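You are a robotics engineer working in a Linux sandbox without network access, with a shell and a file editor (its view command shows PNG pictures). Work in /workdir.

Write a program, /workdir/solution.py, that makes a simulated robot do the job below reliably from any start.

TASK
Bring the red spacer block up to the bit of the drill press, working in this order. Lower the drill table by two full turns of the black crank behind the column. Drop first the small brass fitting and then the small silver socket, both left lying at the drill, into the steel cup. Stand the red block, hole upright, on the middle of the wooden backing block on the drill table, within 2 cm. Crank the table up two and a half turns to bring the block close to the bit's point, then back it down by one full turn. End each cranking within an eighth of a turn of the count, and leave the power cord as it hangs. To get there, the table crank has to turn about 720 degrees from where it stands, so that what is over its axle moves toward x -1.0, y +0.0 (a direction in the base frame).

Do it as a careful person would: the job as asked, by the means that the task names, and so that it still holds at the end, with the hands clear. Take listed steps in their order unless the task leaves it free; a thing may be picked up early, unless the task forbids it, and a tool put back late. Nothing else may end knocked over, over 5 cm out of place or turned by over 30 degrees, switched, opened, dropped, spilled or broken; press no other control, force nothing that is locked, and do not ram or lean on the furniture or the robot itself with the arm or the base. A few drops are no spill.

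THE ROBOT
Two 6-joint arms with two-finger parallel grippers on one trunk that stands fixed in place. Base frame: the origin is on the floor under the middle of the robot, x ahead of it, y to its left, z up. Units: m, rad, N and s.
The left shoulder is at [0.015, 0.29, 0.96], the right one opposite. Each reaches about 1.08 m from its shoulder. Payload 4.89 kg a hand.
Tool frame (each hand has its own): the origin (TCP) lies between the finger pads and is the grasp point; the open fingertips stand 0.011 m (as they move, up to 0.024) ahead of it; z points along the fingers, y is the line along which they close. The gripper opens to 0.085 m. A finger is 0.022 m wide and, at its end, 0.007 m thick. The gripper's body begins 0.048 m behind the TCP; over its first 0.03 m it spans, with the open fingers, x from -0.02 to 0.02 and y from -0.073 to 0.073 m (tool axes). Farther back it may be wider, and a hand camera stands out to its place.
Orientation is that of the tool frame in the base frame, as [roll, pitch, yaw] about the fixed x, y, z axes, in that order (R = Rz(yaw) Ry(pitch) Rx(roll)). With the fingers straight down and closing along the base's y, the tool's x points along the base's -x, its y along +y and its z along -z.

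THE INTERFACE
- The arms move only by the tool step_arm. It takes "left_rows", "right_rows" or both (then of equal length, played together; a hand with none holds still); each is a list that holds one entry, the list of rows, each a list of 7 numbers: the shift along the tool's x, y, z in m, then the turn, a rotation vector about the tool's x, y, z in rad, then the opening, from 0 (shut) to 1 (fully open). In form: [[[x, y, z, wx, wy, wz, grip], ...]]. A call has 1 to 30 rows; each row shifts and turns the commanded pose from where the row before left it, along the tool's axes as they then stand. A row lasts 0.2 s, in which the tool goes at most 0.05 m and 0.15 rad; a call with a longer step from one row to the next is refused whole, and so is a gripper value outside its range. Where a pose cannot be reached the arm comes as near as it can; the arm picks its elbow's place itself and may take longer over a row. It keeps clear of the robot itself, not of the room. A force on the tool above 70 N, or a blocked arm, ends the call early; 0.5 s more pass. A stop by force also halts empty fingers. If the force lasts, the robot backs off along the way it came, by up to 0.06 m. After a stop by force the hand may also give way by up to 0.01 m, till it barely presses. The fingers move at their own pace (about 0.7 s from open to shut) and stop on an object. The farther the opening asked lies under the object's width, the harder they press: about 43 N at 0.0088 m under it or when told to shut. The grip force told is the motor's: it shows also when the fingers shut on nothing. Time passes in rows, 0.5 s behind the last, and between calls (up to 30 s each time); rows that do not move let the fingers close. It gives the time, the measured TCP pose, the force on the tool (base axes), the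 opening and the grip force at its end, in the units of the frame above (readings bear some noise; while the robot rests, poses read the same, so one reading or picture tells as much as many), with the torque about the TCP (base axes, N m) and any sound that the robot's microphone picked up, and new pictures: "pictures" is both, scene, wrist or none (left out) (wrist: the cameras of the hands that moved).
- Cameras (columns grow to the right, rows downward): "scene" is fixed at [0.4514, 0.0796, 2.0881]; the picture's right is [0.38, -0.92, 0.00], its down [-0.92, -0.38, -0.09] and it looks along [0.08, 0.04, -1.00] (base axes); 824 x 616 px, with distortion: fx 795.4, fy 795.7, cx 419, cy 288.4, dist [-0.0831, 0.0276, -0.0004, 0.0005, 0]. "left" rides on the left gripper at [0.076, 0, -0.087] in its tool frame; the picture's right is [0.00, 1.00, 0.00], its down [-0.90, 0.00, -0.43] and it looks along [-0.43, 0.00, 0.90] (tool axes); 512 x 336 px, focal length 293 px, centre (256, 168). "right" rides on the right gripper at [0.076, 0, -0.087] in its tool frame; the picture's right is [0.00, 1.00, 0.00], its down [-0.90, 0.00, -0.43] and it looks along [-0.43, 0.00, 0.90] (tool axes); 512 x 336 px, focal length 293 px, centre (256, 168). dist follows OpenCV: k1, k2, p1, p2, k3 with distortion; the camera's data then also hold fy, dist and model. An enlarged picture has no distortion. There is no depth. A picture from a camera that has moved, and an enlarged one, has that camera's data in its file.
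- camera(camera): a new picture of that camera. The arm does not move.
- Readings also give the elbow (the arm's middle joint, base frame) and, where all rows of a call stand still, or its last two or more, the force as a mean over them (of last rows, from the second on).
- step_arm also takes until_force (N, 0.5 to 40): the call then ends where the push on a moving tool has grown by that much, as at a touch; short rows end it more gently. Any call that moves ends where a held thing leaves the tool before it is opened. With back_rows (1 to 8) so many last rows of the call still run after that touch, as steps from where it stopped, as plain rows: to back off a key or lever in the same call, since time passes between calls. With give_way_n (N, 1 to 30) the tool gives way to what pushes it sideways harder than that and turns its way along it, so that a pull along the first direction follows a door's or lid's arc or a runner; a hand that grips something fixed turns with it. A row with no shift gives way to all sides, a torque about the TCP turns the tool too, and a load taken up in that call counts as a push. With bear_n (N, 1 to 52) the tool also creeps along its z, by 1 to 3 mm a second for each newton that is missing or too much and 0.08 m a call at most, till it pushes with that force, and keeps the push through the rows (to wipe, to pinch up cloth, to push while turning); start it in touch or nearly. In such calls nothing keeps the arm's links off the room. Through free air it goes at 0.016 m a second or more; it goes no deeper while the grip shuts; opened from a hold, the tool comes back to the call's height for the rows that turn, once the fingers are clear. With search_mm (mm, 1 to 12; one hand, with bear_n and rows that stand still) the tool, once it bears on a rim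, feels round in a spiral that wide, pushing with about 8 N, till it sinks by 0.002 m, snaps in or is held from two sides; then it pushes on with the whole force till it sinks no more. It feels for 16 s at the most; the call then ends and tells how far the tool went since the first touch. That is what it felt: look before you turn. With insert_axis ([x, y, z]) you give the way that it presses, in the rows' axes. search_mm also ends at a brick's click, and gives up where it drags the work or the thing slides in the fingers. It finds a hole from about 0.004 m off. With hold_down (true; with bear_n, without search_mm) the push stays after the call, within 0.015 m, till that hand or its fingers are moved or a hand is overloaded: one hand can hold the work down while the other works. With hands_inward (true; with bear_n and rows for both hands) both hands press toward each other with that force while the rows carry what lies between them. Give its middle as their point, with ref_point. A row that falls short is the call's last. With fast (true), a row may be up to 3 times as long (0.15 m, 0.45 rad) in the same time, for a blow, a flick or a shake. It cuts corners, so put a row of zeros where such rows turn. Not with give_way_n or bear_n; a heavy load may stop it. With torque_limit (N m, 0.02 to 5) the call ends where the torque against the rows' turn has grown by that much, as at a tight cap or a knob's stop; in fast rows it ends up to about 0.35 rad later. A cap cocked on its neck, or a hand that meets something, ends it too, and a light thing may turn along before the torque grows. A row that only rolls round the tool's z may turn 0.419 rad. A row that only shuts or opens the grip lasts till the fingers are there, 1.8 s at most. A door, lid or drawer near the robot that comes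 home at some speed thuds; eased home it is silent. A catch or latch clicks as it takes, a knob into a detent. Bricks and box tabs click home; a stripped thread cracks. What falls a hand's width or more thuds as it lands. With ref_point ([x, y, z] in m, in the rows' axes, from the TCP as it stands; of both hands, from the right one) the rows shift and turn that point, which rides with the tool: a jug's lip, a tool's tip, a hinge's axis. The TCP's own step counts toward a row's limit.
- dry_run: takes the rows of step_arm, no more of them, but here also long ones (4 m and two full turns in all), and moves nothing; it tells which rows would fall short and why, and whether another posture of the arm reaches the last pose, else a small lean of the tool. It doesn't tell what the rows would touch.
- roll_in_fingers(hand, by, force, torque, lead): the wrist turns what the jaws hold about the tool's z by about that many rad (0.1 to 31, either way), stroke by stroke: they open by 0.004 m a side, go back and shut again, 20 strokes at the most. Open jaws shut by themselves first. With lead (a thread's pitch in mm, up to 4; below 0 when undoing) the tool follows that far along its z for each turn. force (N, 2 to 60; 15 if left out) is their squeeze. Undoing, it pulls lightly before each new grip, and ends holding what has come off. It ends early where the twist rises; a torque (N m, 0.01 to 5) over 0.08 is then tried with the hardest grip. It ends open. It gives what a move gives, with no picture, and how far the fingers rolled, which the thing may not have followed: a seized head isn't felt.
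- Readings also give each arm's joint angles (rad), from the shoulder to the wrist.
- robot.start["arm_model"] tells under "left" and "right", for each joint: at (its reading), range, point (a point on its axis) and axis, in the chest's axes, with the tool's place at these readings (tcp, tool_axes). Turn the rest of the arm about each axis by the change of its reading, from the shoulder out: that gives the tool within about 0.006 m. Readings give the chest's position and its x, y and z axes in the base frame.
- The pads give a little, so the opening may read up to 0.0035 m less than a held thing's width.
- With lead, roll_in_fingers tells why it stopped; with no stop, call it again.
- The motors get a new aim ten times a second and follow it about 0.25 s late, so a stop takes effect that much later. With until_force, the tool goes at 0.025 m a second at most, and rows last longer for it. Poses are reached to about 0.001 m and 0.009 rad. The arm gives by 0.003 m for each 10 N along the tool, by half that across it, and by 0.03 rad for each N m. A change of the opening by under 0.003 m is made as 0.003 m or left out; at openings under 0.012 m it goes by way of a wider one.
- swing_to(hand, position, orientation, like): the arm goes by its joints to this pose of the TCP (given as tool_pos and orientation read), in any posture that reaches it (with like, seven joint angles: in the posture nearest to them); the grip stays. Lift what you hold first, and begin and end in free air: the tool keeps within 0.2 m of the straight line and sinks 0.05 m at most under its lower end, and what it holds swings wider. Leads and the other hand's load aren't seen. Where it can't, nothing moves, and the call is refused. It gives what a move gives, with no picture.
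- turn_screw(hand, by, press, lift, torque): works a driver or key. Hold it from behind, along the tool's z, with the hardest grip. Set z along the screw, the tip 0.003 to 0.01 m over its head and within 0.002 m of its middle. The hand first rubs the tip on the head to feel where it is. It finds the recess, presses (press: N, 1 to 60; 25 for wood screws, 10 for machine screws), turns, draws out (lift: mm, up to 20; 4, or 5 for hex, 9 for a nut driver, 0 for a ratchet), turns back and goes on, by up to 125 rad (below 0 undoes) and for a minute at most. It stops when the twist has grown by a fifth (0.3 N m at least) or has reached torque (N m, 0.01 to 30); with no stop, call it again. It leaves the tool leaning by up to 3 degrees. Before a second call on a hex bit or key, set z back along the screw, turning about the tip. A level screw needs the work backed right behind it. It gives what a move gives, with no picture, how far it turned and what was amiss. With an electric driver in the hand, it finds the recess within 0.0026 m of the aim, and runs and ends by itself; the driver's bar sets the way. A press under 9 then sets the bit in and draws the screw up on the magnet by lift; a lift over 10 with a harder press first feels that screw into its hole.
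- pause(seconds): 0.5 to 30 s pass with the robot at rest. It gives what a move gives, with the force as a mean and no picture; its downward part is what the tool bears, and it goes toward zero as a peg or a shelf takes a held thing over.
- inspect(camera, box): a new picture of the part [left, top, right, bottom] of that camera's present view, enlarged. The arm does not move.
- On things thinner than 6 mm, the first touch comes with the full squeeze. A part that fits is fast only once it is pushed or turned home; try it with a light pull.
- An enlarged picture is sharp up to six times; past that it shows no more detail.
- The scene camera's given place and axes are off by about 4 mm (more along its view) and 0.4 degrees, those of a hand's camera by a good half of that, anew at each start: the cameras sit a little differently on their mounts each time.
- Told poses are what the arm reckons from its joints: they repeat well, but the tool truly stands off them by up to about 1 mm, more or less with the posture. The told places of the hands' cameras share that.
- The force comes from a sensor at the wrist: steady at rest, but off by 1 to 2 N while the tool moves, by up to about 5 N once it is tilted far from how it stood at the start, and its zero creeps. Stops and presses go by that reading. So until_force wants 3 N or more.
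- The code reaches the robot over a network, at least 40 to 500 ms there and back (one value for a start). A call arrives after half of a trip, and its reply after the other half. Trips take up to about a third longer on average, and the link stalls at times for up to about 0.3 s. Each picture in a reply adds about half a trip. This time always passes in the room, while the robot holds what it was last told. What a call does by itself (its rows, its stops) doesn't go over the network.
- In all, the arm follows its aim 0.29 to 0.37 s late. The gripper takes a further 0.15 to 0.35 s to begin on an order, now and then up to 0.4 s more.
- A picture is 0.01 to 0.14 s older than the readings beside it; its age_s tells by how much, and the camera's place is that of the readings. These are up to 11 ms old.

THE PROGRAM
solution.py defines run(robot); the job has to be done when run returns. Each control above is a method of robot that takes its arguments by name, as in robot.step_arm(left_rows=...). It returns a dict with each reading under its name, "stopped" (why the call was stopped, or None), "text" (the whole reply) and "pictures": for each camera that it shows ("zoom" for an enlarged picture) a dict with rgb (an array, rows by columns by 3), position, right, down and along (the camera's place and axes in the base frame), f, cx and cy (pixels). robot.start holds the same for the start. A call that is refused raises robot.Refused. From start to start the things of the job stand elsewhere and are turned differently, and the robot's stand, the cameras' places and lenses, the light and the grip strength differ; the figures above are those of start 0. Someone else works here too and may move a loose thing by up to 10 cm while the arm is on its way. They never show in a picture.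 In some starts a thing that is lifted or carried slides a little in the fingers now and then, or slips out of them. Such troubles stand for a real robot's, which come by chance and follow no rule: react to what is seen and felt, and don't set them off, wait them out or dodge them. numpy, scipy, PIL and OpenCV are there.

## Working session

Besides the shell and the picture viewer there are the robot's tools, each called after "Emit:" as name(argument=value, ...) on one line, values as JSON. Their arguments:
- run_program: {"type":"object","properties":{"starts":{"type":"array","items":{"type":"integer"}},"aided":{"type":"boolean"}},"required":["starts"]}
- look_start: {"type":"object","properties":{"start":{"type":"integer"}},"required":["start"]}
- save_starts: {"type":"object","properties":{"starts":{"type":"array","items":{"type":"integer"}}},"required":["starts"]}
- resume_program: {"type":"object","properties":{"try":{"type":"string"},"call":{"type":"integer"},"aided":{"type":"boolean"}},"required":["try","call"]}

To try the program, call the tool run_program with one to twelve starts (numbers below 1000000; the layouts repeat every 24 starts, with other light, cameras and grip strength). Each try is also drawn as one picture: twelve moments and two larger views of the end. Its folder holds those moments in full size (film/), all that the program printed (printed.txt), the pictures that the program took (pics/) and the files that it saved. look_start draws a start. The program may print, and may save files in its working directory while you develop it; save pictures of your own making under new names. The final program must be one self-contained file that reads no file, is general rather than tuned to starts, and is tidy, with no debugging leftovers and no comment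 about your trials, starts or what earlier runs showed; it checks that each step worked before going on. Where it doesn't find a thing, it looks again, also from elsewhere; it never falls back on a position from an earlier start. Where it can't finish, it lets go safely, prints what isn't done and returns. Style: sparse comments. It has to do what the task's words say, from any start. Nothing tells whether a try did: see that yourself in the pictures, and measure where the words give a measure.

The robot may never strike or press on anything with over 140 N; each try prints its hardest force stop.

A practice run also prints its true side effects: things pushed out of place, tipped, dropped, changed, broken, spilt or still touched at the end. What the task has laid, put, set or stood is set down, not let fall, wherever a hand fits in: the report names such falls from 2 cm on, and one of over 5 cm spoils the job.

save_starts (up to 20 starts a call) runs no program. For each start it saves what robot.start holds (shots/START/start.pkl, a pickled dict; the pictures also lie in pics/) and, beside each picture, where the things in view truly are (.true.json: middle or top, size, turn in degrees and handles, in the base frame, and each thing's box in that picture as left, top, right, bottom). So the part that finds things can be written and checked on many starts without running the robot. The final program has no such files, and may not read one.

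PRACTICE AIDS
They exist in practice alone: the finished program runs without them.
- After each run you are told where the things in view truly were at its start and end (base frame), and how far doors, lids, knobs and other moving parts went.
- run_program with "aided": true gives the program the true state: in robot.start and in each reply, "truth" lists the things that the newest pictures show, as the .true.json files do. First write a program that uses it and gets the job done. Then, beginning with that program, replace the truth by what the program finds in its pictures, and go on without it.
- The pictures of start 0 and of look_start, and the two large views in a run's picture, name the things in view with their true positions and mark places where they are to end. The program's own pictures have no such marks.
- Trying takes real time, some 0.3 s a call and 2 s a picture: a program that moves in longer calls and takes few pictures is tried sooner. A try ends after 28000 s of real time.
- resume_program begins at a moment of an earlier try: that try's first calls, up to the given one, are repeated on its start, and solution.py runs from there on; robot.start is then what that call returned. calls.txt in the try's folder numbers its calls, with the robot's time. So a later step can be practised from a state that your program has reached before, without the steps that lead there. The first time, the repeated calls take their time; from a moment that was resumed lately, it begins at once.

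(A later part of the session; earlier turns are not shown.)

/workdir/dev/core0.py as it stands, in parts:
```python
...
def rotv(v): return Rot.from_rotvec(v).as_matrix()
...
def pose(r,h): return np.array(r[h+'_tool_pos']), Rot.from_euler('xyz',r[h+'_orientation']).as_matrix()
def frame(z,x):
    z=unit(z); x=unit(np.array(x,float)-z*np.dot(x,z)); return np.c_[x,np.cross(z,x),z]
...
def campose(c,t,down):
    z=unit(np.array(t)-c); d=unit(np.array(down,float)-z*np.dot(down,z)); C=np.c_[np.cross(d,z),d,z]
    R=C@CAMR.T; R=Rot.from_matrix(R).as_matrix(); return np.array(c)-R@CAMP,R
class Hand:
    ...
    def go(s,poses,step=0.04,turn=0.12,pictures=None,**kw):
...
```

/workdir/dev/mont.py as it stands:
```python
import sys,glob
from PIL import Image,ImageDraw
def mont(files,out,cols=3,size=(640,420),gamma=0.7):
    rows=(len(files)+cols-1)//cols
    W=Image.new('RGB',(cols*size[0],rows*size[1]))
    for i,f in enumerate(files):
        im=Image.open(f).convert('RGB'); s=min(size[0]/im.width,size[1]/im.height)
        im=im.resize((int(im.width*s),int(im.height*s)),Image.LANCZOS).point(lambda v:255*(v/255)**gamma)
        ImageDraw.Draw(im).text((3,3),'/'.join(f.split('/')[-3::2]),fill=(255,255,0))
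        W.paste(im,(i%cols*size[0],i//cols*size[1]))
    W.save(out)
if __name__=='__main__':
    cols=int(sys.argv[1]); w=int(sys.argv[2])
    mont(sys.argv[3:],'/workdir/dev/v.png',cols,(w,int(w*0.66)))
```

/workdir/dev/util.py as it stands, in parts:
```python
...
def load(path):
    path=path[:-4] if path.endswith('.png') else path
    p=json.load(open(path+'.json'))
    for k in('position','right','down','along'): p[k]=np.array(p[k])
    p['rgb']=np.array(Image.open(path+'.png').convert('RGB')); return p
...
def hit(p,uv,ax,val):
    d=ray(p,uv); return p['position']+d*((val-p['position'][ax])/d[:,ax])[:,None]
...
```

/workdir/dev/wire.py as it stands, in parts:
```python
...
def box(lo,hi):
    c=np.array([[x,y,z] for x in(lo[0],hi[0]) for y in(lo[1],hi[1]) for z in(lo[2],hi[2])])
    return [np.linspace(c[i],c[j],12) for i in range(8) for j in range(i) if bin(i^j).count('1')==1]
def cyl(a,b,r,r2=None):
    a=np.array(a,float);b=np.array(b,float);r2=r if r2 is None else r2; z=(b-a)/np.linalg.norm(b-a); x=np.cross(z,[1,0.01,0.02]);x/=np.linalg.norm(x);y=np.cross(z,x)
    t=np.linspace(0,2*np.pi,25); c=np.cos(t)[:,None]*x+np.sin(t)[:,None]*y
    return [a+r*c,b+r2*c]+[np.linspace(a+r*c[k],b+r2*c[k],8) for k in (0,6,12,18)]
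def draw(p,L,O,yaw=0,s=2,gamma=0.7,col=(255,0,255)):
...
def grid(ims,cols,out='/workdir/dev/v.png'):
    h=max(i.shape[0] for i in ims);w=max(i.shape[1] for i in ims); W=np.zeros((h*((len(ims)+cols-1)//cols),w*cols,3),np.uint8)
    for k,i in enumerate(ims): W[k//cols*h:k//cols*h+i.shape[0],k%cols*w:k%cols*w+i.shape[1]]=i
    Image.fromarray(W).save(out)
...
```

```bash
cd /workdir; sed -e "s/'moves.*'pivot'/piv/; s/'shut_open.*//; s/{'name': 'table crank',//" runs/004_start7/printed.txt | cut -c1-220 | head -64 | grep -v '^right\|^chest'; ls runs/004_start7/pics/*.png | tr '\n' ' '; python3 dev/mont.py 4 480 $(ls runs/004_start7/pics/*.png | grep -v 000_ | head -12)
```

```text
<class 'list'> [ 'centre': [0.854, 0.305, 1.013], 'handles': [[0.854, 0.325, 0.99]], piv: [0.854, 0.283, 1.07], 'now': -0.0, 
left at [0.7745 0.3498 0.9893] err [-0.0003  0.0007 -0.0007] 0.004 q [-0.208, 0.815, 0.0, 1.939, 4.328, 1.225, -1.569] F [-3.2, 1.0, -0.7] t 5.3
left at [0.8495 0.3395 0.9896] err [-0.0005  0.0009 -0.0004] 0.003 q [-0.159, 0.899, 0.0, 1.698, 4.17, 1.274, -1.571] F [-3.2, 1.0, -0.8] t 6.5
left at [0.8497 0.3394 0.99  ] err [-0.0003  0.0008 -0.    ] 0.006 q [-0.159, 0.901, 0.0, 1.696, 4.173, 1.274, -1.569] F [-2.2, 0.9, -0.7] t 9.3
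clock: 9.3
left_tool_pos: [0.8497, 0.3394, 0.99]
left_orientation: [1.566, 0.0, 1.435]
left_contact_force: [-2.2, 0.9, -0.7]
left_mean force: [-2.71, 0.99, -0.28]
left_ft_torque: [-0.09, -0.06, -0.13]
left_width: 0.0216
left_gripper_force: 16.2
left_joint angles: [-0.159, 0.901, 0.0, 1.696, 4.173, 1.274, -1.569]
left_elbow: [0.3899, 0.466, 1.224]
left joints allow a turn about the tool's z of: [1.396, -4.538]
left at [0.9063 0.3397 1.0069] err [-0.0003  0.0011 -0.0047] 0.003 q [-0.145, 0.944, 0.0, 1.508, 4.026, 1.285, -1.569] F [-4.4, 1.0, -12.5] t 10.7
0 T [-0.14, -0.31, -0.3] 0.0211 15.6  'centre': [0.89, 0.305, 1.024], 'handles': [[0.905, 0.325, 1.007]], piv: [0.854, 0.283, 1.068], 'now': -39.5, 
left at [0.9325 0.3399 1.0661] err [ 0.0025  0.0013 -0.0002] 0.01 q [-0.138, 0.888, 0.0, 1.419, 3.887, 1.302, -1.569] F [4.8, 0.3, -7.7] t 12.6
1 T [-0.06, -0.29, -0.11] 0.0216 16.9  'centre': [0.911, 0.306, 1.066], 'handles': [[0.934, 0.325, 1.066]], piv: [0.854, 0.283, 1.066], 'now': -89.6, 
left at [0.9075 0.3399 1.1202] err [ 0.0009  0.0013 -0.0007] 0.005 q [-0.145, 0.759, 0.0, 1.501, 3.836, 1.288, -1.569] F [0.1, 1.3, -7.1] t 14.7
2 T [-0.13, -0.25, -0.14] 0.0216 16.3  'centre': [0.895, 0.306, 1.104], 'handles': [[0.912, 0.325, 1.12]], piv: [0.854, 0.283, 1.064], 'now': -133.9, 
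left at [0.8524 0.34   1.1426] err [0.0024 0.0014 0.0001] 0.007 q [-0.159, 0.623, 0.0, 1.684, 3.883, 1.276, -1.569] F [4.6, 0.9, -6.9] t 16.0
3 T [-0.03, -0.27, -0.13] 0.0216 16.4  'centre': [0.859, 0.305, 1.12], 'handles': [[0.861, 0.325, 1.142]], piv: [0.854, 0.283, 1.063], 'now': -174.7, 
left at [0.7908 0.3397 1.1242] err [-0.0027  0.0011  0.007 ] 0.022 q [-0.178, 0.56, 0.0, 1.887, 4.039, 1.262, -1.566] F [-5.4, 3.2, 8.4] t 18.1
4 T [-0.06, -0.46, -0.13] 0.0216 16.1  'centre': [0.819, 0.305, 1.106], 'handles': [[0.805, 0.325, 1.124]], piv: [0.854, 0.283, 1.061], 'now': -217.8, 
left at [0.7661 0.3395 1.0628] err [-0.0039  0.0009  0.004 ] 0.01 q [-0.192, 0.642, 0.0, 1.976, 4.198, 1.236, -1.571] F [-10.8, 1.1, 2.2] t 20.1
5 T [-0.27, -0.15, -0.17] 0.0216 15.1  'centre': [0.796, 0.305, 1.062], 'handles': [[0.774, 0.325, 1.063]], piv: [0.854, 0.283, 1.059], 'now': -267.2, 
left at [0.7914 0.3393 1.0048] err [-0.0021  0.0007  0.0045] 0.014 q [-0.178, 0.806, 0.0, 1.885, 4.278, 1.258, -1.567] F [-5.7, 1.9, 4.0] t 21.5
6 T [-0.1, -0.23, -0.13] 0.0216 14.7  'centre': [0.811, 0.305, 1.019], 'handles': [[0.794, 0.325, 1.005]], piv: [0.854, 0.283, 1.057], 'now': -311.0, 
left at [0.8473 0.3393 0.9767] err [-0.0027  0.0007  0.0017] 0.008 q [-0.161, 0.927, 0.0, 1.698, 4.203, 1.274, -1.569] F [-9.9, 0.6, -3.9] t 22.8
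7 T [-0.08, -0.24, -0.2] 0.0209 14.2  'centre': [0.845, 0.305, 0.999], 'handles': [[0.841, 0.325, 0.976]], piv: [0.854, 0.283, 1.055], 'now': -350.6, 
left at [0.91   0.3393 0.9858] err [ 0.0034  0.0007 -0.0108] 0.005 q [-0.141, 0.984, 0.0, 1.491, 4.049, 1.295, -1.571] F [5.0, 0.4, -28.1] t 24.2
8 T [0.03, -0.55, -0.17] 0.0211 13.5  'centre': [0.884, 0.305, 1.005], 'handles': [[0.896, 0.325, 0.986]], piv: [0.854, 0.283, 1.054], 'now': -391.6, 
STOP stopped in row 3 (left hand): the held thing left the tool; the commanded pose is now the measured one
left at [0.9294 0.3396 1.0004] err [-0.0006  0.001  -0.0509] 0.02 q [-0.133, 0.995, 0.0, 1.419, 3.993, 1.316, -1.576] F [11.6, 1.4, -4.2] t 25.3
9 T [-0.1, -0.28, -0.05] 0.0209 13.2  'centre': [0.897, 0.306, 1.015], 'handles': [[0.914, 0.325, 1.0]], piv: [0.854, 0.283, 1.053], 'now': -408.4, 
STOP stopped in row 3 (left hand): the force on the tool passed its limit at 102 N (the readings are from after the stop); the commanded pose is now the measured one
left at [0.9219 0.3391 1.037 ] err [ 0.0153  0.0005 -0.0689] 0.035 q [-0.133, 0.93, 0.0, 1.447, 3.974, 1.321, -1.569] F [-4.4, 3.7, 5.4] t 26.8
10 T [-0.37, 0.02, -0.15] 0.0211 10.7  'centre': [0.91, 0.306, 1.041], 'handles': [[0.933, 0.325, 1.037]], piv: [0.854, 0.283, 1.052], 'now': -439.6, 
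STOP stopped in row 3 (left hand): the force on the tool passed its limit at 70 N (the readings are from after the stop); the commanded pose is now the measured one
left at [0.9052 0.339  1.0237] err [ 0.0552  0.0004 -0.1038] 0.035 q [-0.134, 0.899, 0.0, 1.527, 3.974, 1.325, -1.578] F [-0.1, 1.1, -1.4] t 28.1
11 T [-0.13, -0.15, -0.23] 0.022 12.7  'centre': [0.907, 0.306, 1.031], 'handles': [[0.928, 0.325, 1.023]], piv: [0.854, 0.283, 1.052], 'now': -428.7, 
STOP stopped in row 3 (left hand): the held thing left the tool; the commanded pose is now the measured one
left at [0.8561 0.3376 1.0046] err [ 0.0626 -0.001  -0.0976] 0.035 q [-0.143, 0.864, 0.0, 1.693, 4.105, 1.316, -1.578] F [-2.3, 1.4, -0.7] t 29.4
12 T [-0.09, -0.1, -0.18] 0.0155 0.1  'centre': [0.905, 0.306, 1.027], 'handles': [[0.926, 0.325, 1.017]], piv: [0.854, 0.283, 1.052], 'now': -423.9, 
left at [0.8306 0.3374 0.9463] err [ 0.0606 -0.0012 -0.0974] 0.035 q [-0.148, 0.955, 0.0, 1.747, 4.25, 1.311, -1.578] F [-2.7, 1.0, -1.2] t 30.7
13 T [-0.12, -0.2, -0.12] 0.0155 0.0  'centre': [0.905, 0.306, 1.027], 'handles': [[0.926, 0.325, 1.017]], piv: [0.854, 0.283, 1.052], 'now': -423.9, 
left at [0.8534 0.3376 0.8875] err [ 0.0599 -0.001  -0.0978] 0.035 q [-0.145, 1.103, 0.0, 1.625, 4.276, 1.314, -1.578] F [-2.8, 1.5, -0.4] t 32.1
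14 T [-0.09, -0.07, -0.2] 0.0155 0.1  'centre': [0.905, 0.306, 1.027], 'handles': [[0.926, 0.325, 1.017]], piv: [0.854, 0.283, 1.052], 'now': -423.9, 
left at [0.9099 0.3399 0.8611] err [ 0.0599  0.0013 -0.0989] 0.035 q [-0.134, 1.22, 0.0, 1.4, 4.168, 1.325, -1.578] F [-3.1, 1.2, -0.8] t 33.4
15 T [-0.11, -0.13, -0.13] 0.0155 0.1  'centre': [0.905, 0.306, 1.027], 'handles': [[0.926, 0.325, 1.017]], piv: [0.854, 0.283, 1.052], 'now': -423.9, 
left at [0.9097 0.3398 0.8612] err [ 0.0597  0.0012 -0.0988] 0.035 q [-0.134, 1.22, 0.0, 1.4, 4.168, 1.325, -1.578] F [-2.7, 1.2, -0.7] t 35.6
left at [0.8104 0.3507 0.8638] err [ 0.0594 -0.0018 -0.0962] 0.035 q [-0.182, 1.119, 0.0, 1.74, 4.407, 1.278, -1.58] F [-2.6, 0.9, -1.0] t 36.9
runs/004_start7/pics/000_left.png runs/004_start7/pics/000_right.png runs/004_start7/pics/000_scene.png runs/004_start7/pics/001_left.png runs/004_start7/pics/003_left.png runs/004_start7/pics/003_scene.png runs/004_start7/pics/004_left.png runs/004_start7/pics/004_scene.png runs/004_start7/pics/006_left.png runs/004_start7/pics/006_scene.png runs/004_start7/pics/008_left.png runs/004_start7/pics/008_scene.png runs/004_start7/pics/010_left.png runs/004_start7/pics/010_scene.png runs/004_start7/pics/012_left.png runs/004_start7/pics/012_scene.png runs/004_start7/pics/014_left.png runs/004_start7/pics/014_scene.png runs/004_start7/pics/016_left.png runs/004_start7/pics/016_scene.png runs/004_start7/pics/018_left.png runs/004_start7/pics/018_scene.png runs/004_start7/pics/020_left.png runs/004_start7/pics/020_scene.png runs/004_start7/pics/022_left.png runs/004_start7/pics/022_scene.png 
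```

View /workdir/dev/v.png

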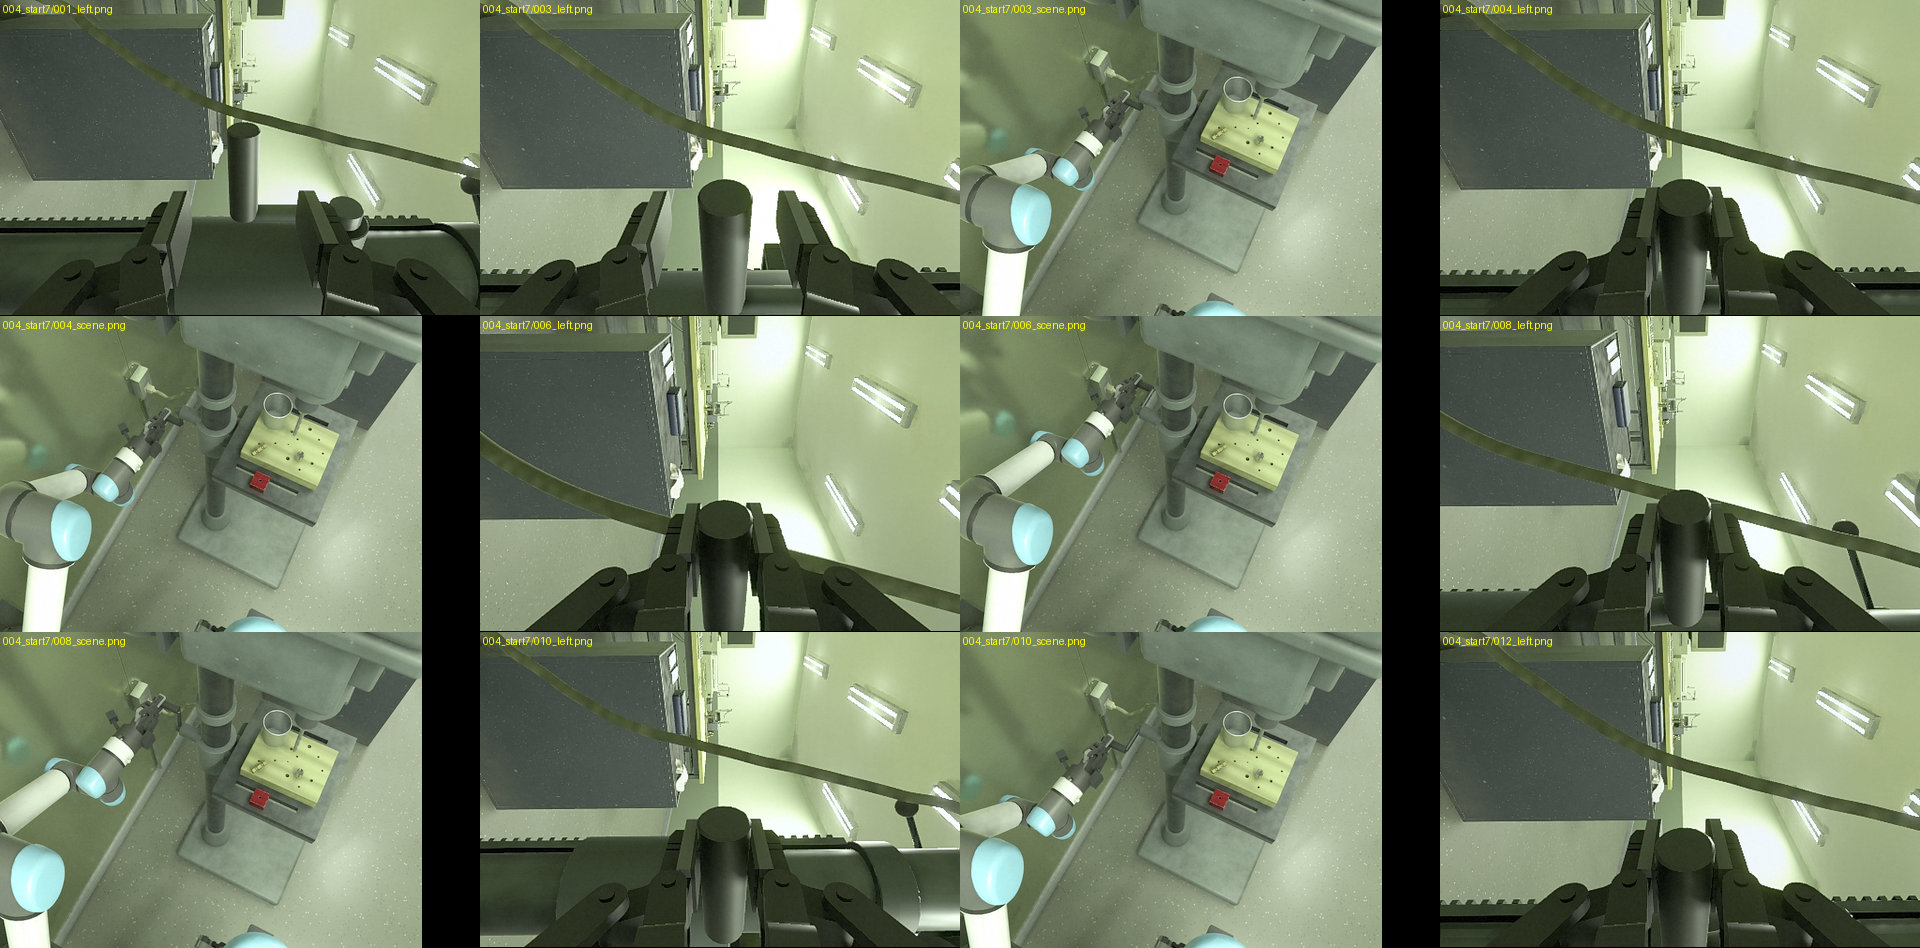

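```bash
cd /workdir; cat > dev/t2.py <<'E'
import sys; sys.path.insert(0,'dev')
from util import *
p=load('shots/23/pics/000_scene')
print(hit(p,[(620,276),(786,299),(594,600),(786,600)],2,0.7975))
print('base',hit(p,[(690,350)],2,0.7975))
p=load('shots/1/pics/000_scene')
print(hit(p,[(760,535),(655,375),(790,190)],2,0.7975))
# camera cube and box on the gripper: start 23 right hand
import pickle
from scipy.spatial.transform import Rotation as Rot
from wire import *
ims=[]
for i,h,bx in((23,'right',(500,0,824,280)),(1,'right',(560,0,824,280)),(12,'right',(560,0,824,280))):
    s=pickle.load(open(f'shots/{i}/start.pkl','rb')); p=load(f'shots/{i}/pics/000_scene')
    t=np.array(s[h+'_tool_pos']); R=Rot.from_euler('xyz',s[h+'_orientation']).as_matrix()
    C=np.array([[0,1,0],[-0.9035,0,-0.4286],[-0.4286,0,0.9035]]).T
    L=[l@C.T+[0.076,0,-0.087] for l in box([-0.0105,-0.0105,-0.023],[0.0105,0.0105,0])]
    L+=box([-0.055,-0.016,-0.138],[-0.035,0.016,-0.108])+cyl([0,0,-0.138],[0,0,-0.1],0.0375)+cyl([0,0,-0.29],[0,0,-0.142],0.04)+box([-0.011,0.0425,-0.026],[0.011,0.05,0.011])+box([-0.011,-0.05,-0.026],[0.011,-0.0425,0.011])
    im=draw(p,[l@R.T+t for l in L],np.zeros(3),s=2.4,gamma=0.55); x0,y0,x1,y1=[int(v*2.4) for v in bx]; ims.append(im[y0:y1,x1-640:x1])
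grid(ims,3)
E
python3 dev/t2.py
```

```text
[[ 0.1494 -0.5432  0.7975]
 [-0.1324 -0.5454  0.7975]
 [ 0.1506 -0.0252  0.7975]
 [-0.1329 -0.0646  0.7975]]
base [[ 0.027  -0.4309  0.7975]]
[[-0.0755 -0.0062  0.7975]
 [ 0.187  -0.1184  0.7975]
 [ 0.1685 -0.5337  0.7975]]
```

View /workdir/dev/v.png

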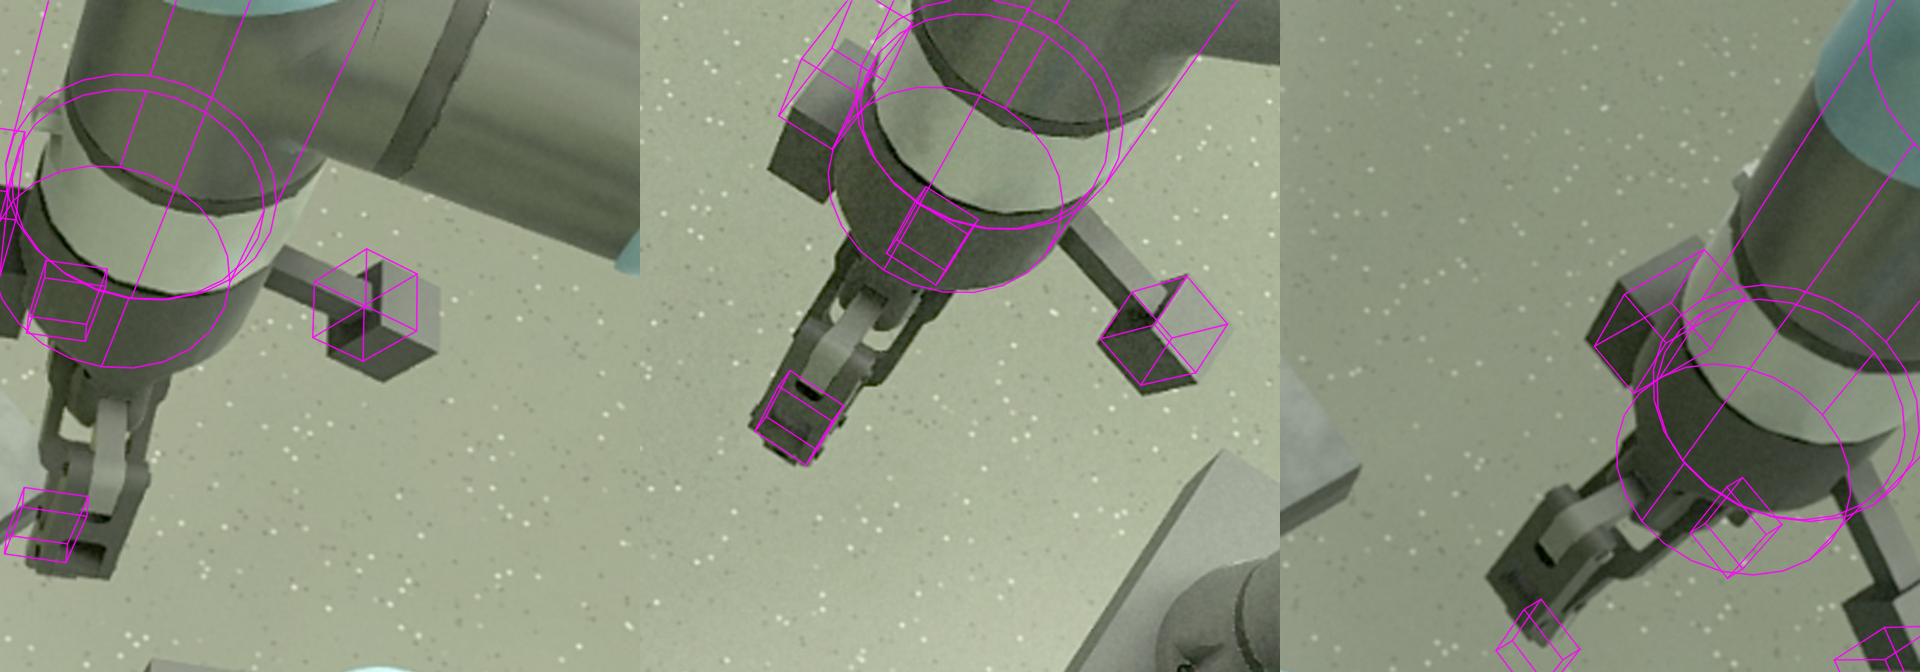

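```bash
cd /workdir; cat > dev/selfie.py <<'E'
def run(robot):
    L=Hand(robot,'left'); R=Hand(robot,'right')
    log=[]
    D=frame([0,0,-1],[-1,0,0])
    R.g=0.35
    R.go([(np.array([0.45,-0.12,1.25]),D)])
    t=np.array([0.45,-0.12,1.33])
    r=L.go([campose(t+[0.0,0.27,-0.02],t,[0,0,1])],pictures='wrist'); log.append((r['pictures']['left'],pose(r,'right'),r['right_width']))
    r=robot.inspect(camera='left',box=[136,50,376,290]); log.append((r['pictures']['zoom'],log[-1][1],log[-1][2]))
    R.go([(R.p,rotv([0,0,-np.pi/2])@D)]); r=robot.inspect(camera='left',box=[136,50,376,290]); log.append((r['pictures']['zoom'],pose(R.r,'right'),R.r['right_width']))
    R.go([(R.p,rotv([0,0,0])@D),(R.p,rotv([0,0,np.pi/2])@D)]); r=robot.inspect(camera='left',box=[136,50,376,290]); log.append((r['pictures']['zoom'],pose(R.r,'right'),R.r['right_width']))
    r=L.go([campose([0.4,0.2,1.4],[-0.05,0,0.9],[1,0,0])],pictures='wrist'); log.append((r['pictures']['left'],pose(r,'right'),r['right_width']))
    r=L.go([campose([0.4,0.2,1.4],[-0.05,0,1.35],[0,0,-1])],pictures='wrist'); log.append((r['pictures']['left'],pose(r,'right'),r['right_width']))
    pickle.dump(log,open('selfie.pkl','wb'))
E
cat dev/core0.py dev/selfie.py > solution.py
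```

```text
(no output)
```

Emit:
run_program(starts=[7])

```text
start 7: the program ran to its end; ended at 23 s after 9 calls; force stops 0; side effects: none; picture: runs/005_start7/film.png
truly, at the start (base frame, m): table crank middle [0.854, 0.305, 1.013], turned to -0.0 degrees (shut -2160.0, open 720.0); brass union middle [0.812, 0.025, 1.138], turned 152.0 degrees; oil cup middle [0.911, 0.025, 1.169], turned 59.0 degrees; socket middle [0.836, -0.075, 1.145], turned 11.0 degrees; spacer block middle [0.745, -0.011, 1.106], turned 90.0 degrees; wooden backing block middle [0.87, -0.04, 1.112], turned 90.0 degrees
truly, at the end (base frame, m): table crank middle [0.854, 0.305, 1.013], turned to -0.0 degrees (shut -2160.0, open 720.0); brass union middle [0.812, 0.025, 1.138], turned 152.0 degrees; oil cup middle [0.911, 0.025, 1.169], turned 59.0 degrees; socket middle [0.836, -0.075, 1.145], turned 11.0 degrees; spacer block middle [0.745, -0.011, 1.106], turned 90.0 degrees; wooden backing block middle [0.87, -0.04, 1.112], turned 90.0 degrees; drill chuck middle [0.874, -0.041, 1.331], turned to 0.0 degrees (shut 0.0, open 360.0)
truly, parts that move: table crank turns from -2160 (shut) to 720 (open) degrees: -0 at the start, -0 to -0 on the way, -0 at the end; drill chuck turns from 0 (shut) to 360 (open) degrees: 0 at the start, 0 to 0 on the way, 0 at the end
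right at [ 0.4492 -0.12    1.2499] err [-0.0008  0.     -0.0001] 0.003 q [0.38, -0.009, 0.0, 1.302, 1.29, 1.569, 0.38] F [-0.4, 0.3, 0.1] t 1.7
left at [0.4506 0.0416 1.3487] err [ 0.0006  0.0002 -0.0008] 0.004 q [0.047, -0.218, 0.0, 1.667, 1.581, 0.372, -1.426] F [-0.5, 0.5, 1.3] t 5.8
right at [ 0.4502 -0.1203  1.2498] err [ 0.0002 -0.0003 -0.0002] 0.002 q [0.379, -0.009, 0.0, 1.302, 1.293, 1.569, 1.95] F [-0.3, 0.2, -0.4] t 9.5
right at [ 0.4499 -0.1201  1.2499] err [-0.0001 -0.0001 -0.0001] 0.004 q [0.379, -0.009, 0.0, 1.302, 1.292, 1.569, -1.189] F [0.3, 0.3, 0.0] t 16.0
left at [0.3527 0.1605 1.3021] err [-0.0001 -0.0003 -0.    ] 0.005 q [0.168, 0.311, 0.0, 0.942, 0.099, 1.264, -0.281] F [0.2, 0.5, -2.3] t 20.8
left at [0.3022 0.1564 1.3572] err [ 0.0004  0.     -0.0004] 0.003 q [0.08, 0.257, 0.0, 1.319, -0.379, 1.101, -0.182] F [-1.0, 1.2, -3.6] t 23.2
```

```bash
cd /workdir; cat > dev/t3.py <<'E'
import sys; sys.path.insert(0,'dev')
from wire import *
log=pickle.load(open('runs/005_start7/selfie.pkl','rb'))
ims=[]
for k,(p,(t,R),w) in enumerate(log):
    L=[]
    if k<4:
        ax=1 if k<2 else 0; o=1-ax
        for v in np.arange(-0.1,0.101,0.02):
            a=np.zeros(3);b=np.zeros(3);a[o]=b[o]=v;a[2]=-0.18;b[2]=0.04; L.append(np.linspace(a,b,2)@R.T+t)
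        for v in np.arange(-0.18,0.041,0.02):
            a=np.zeros(3);b=np.zeros(3);a[2]=b[2]=v;a[o]=-0.1;b[o]=0.1; L.append(np.linspace(a,b,2)@R.T+t)
        L.append((np.array([[0,0,0],[0.004,0.004,0.004]]))@R.T+t)
    else: L=box([-0.12,-0.54,0.7],[0.16,0.54,0.7975])+cyl([-0.07,0,0.8],[-0.07,0,1.7],0.03)
    print(p['rgb'].shape,w)
    im=draw(p,L,np.zeros(3),s=1.9 if k in(1,2,3) else 1.25,gamma=0.55,col=(255,80,255)); ims.append(im[::-1,::-1] if k<4 else im)
grid(ims[1:4]+ims[4:],3)
E
python3 dev/t3.py
```

```text
(336, 512, 3) 0.0304
(336, 512, 3) 0.0304
(336, 512, 3) 0.0304
(336, 512, 3) 0.0304
(336, 512, 3) 0.0304
(336, 512, 3) 0.0304
```

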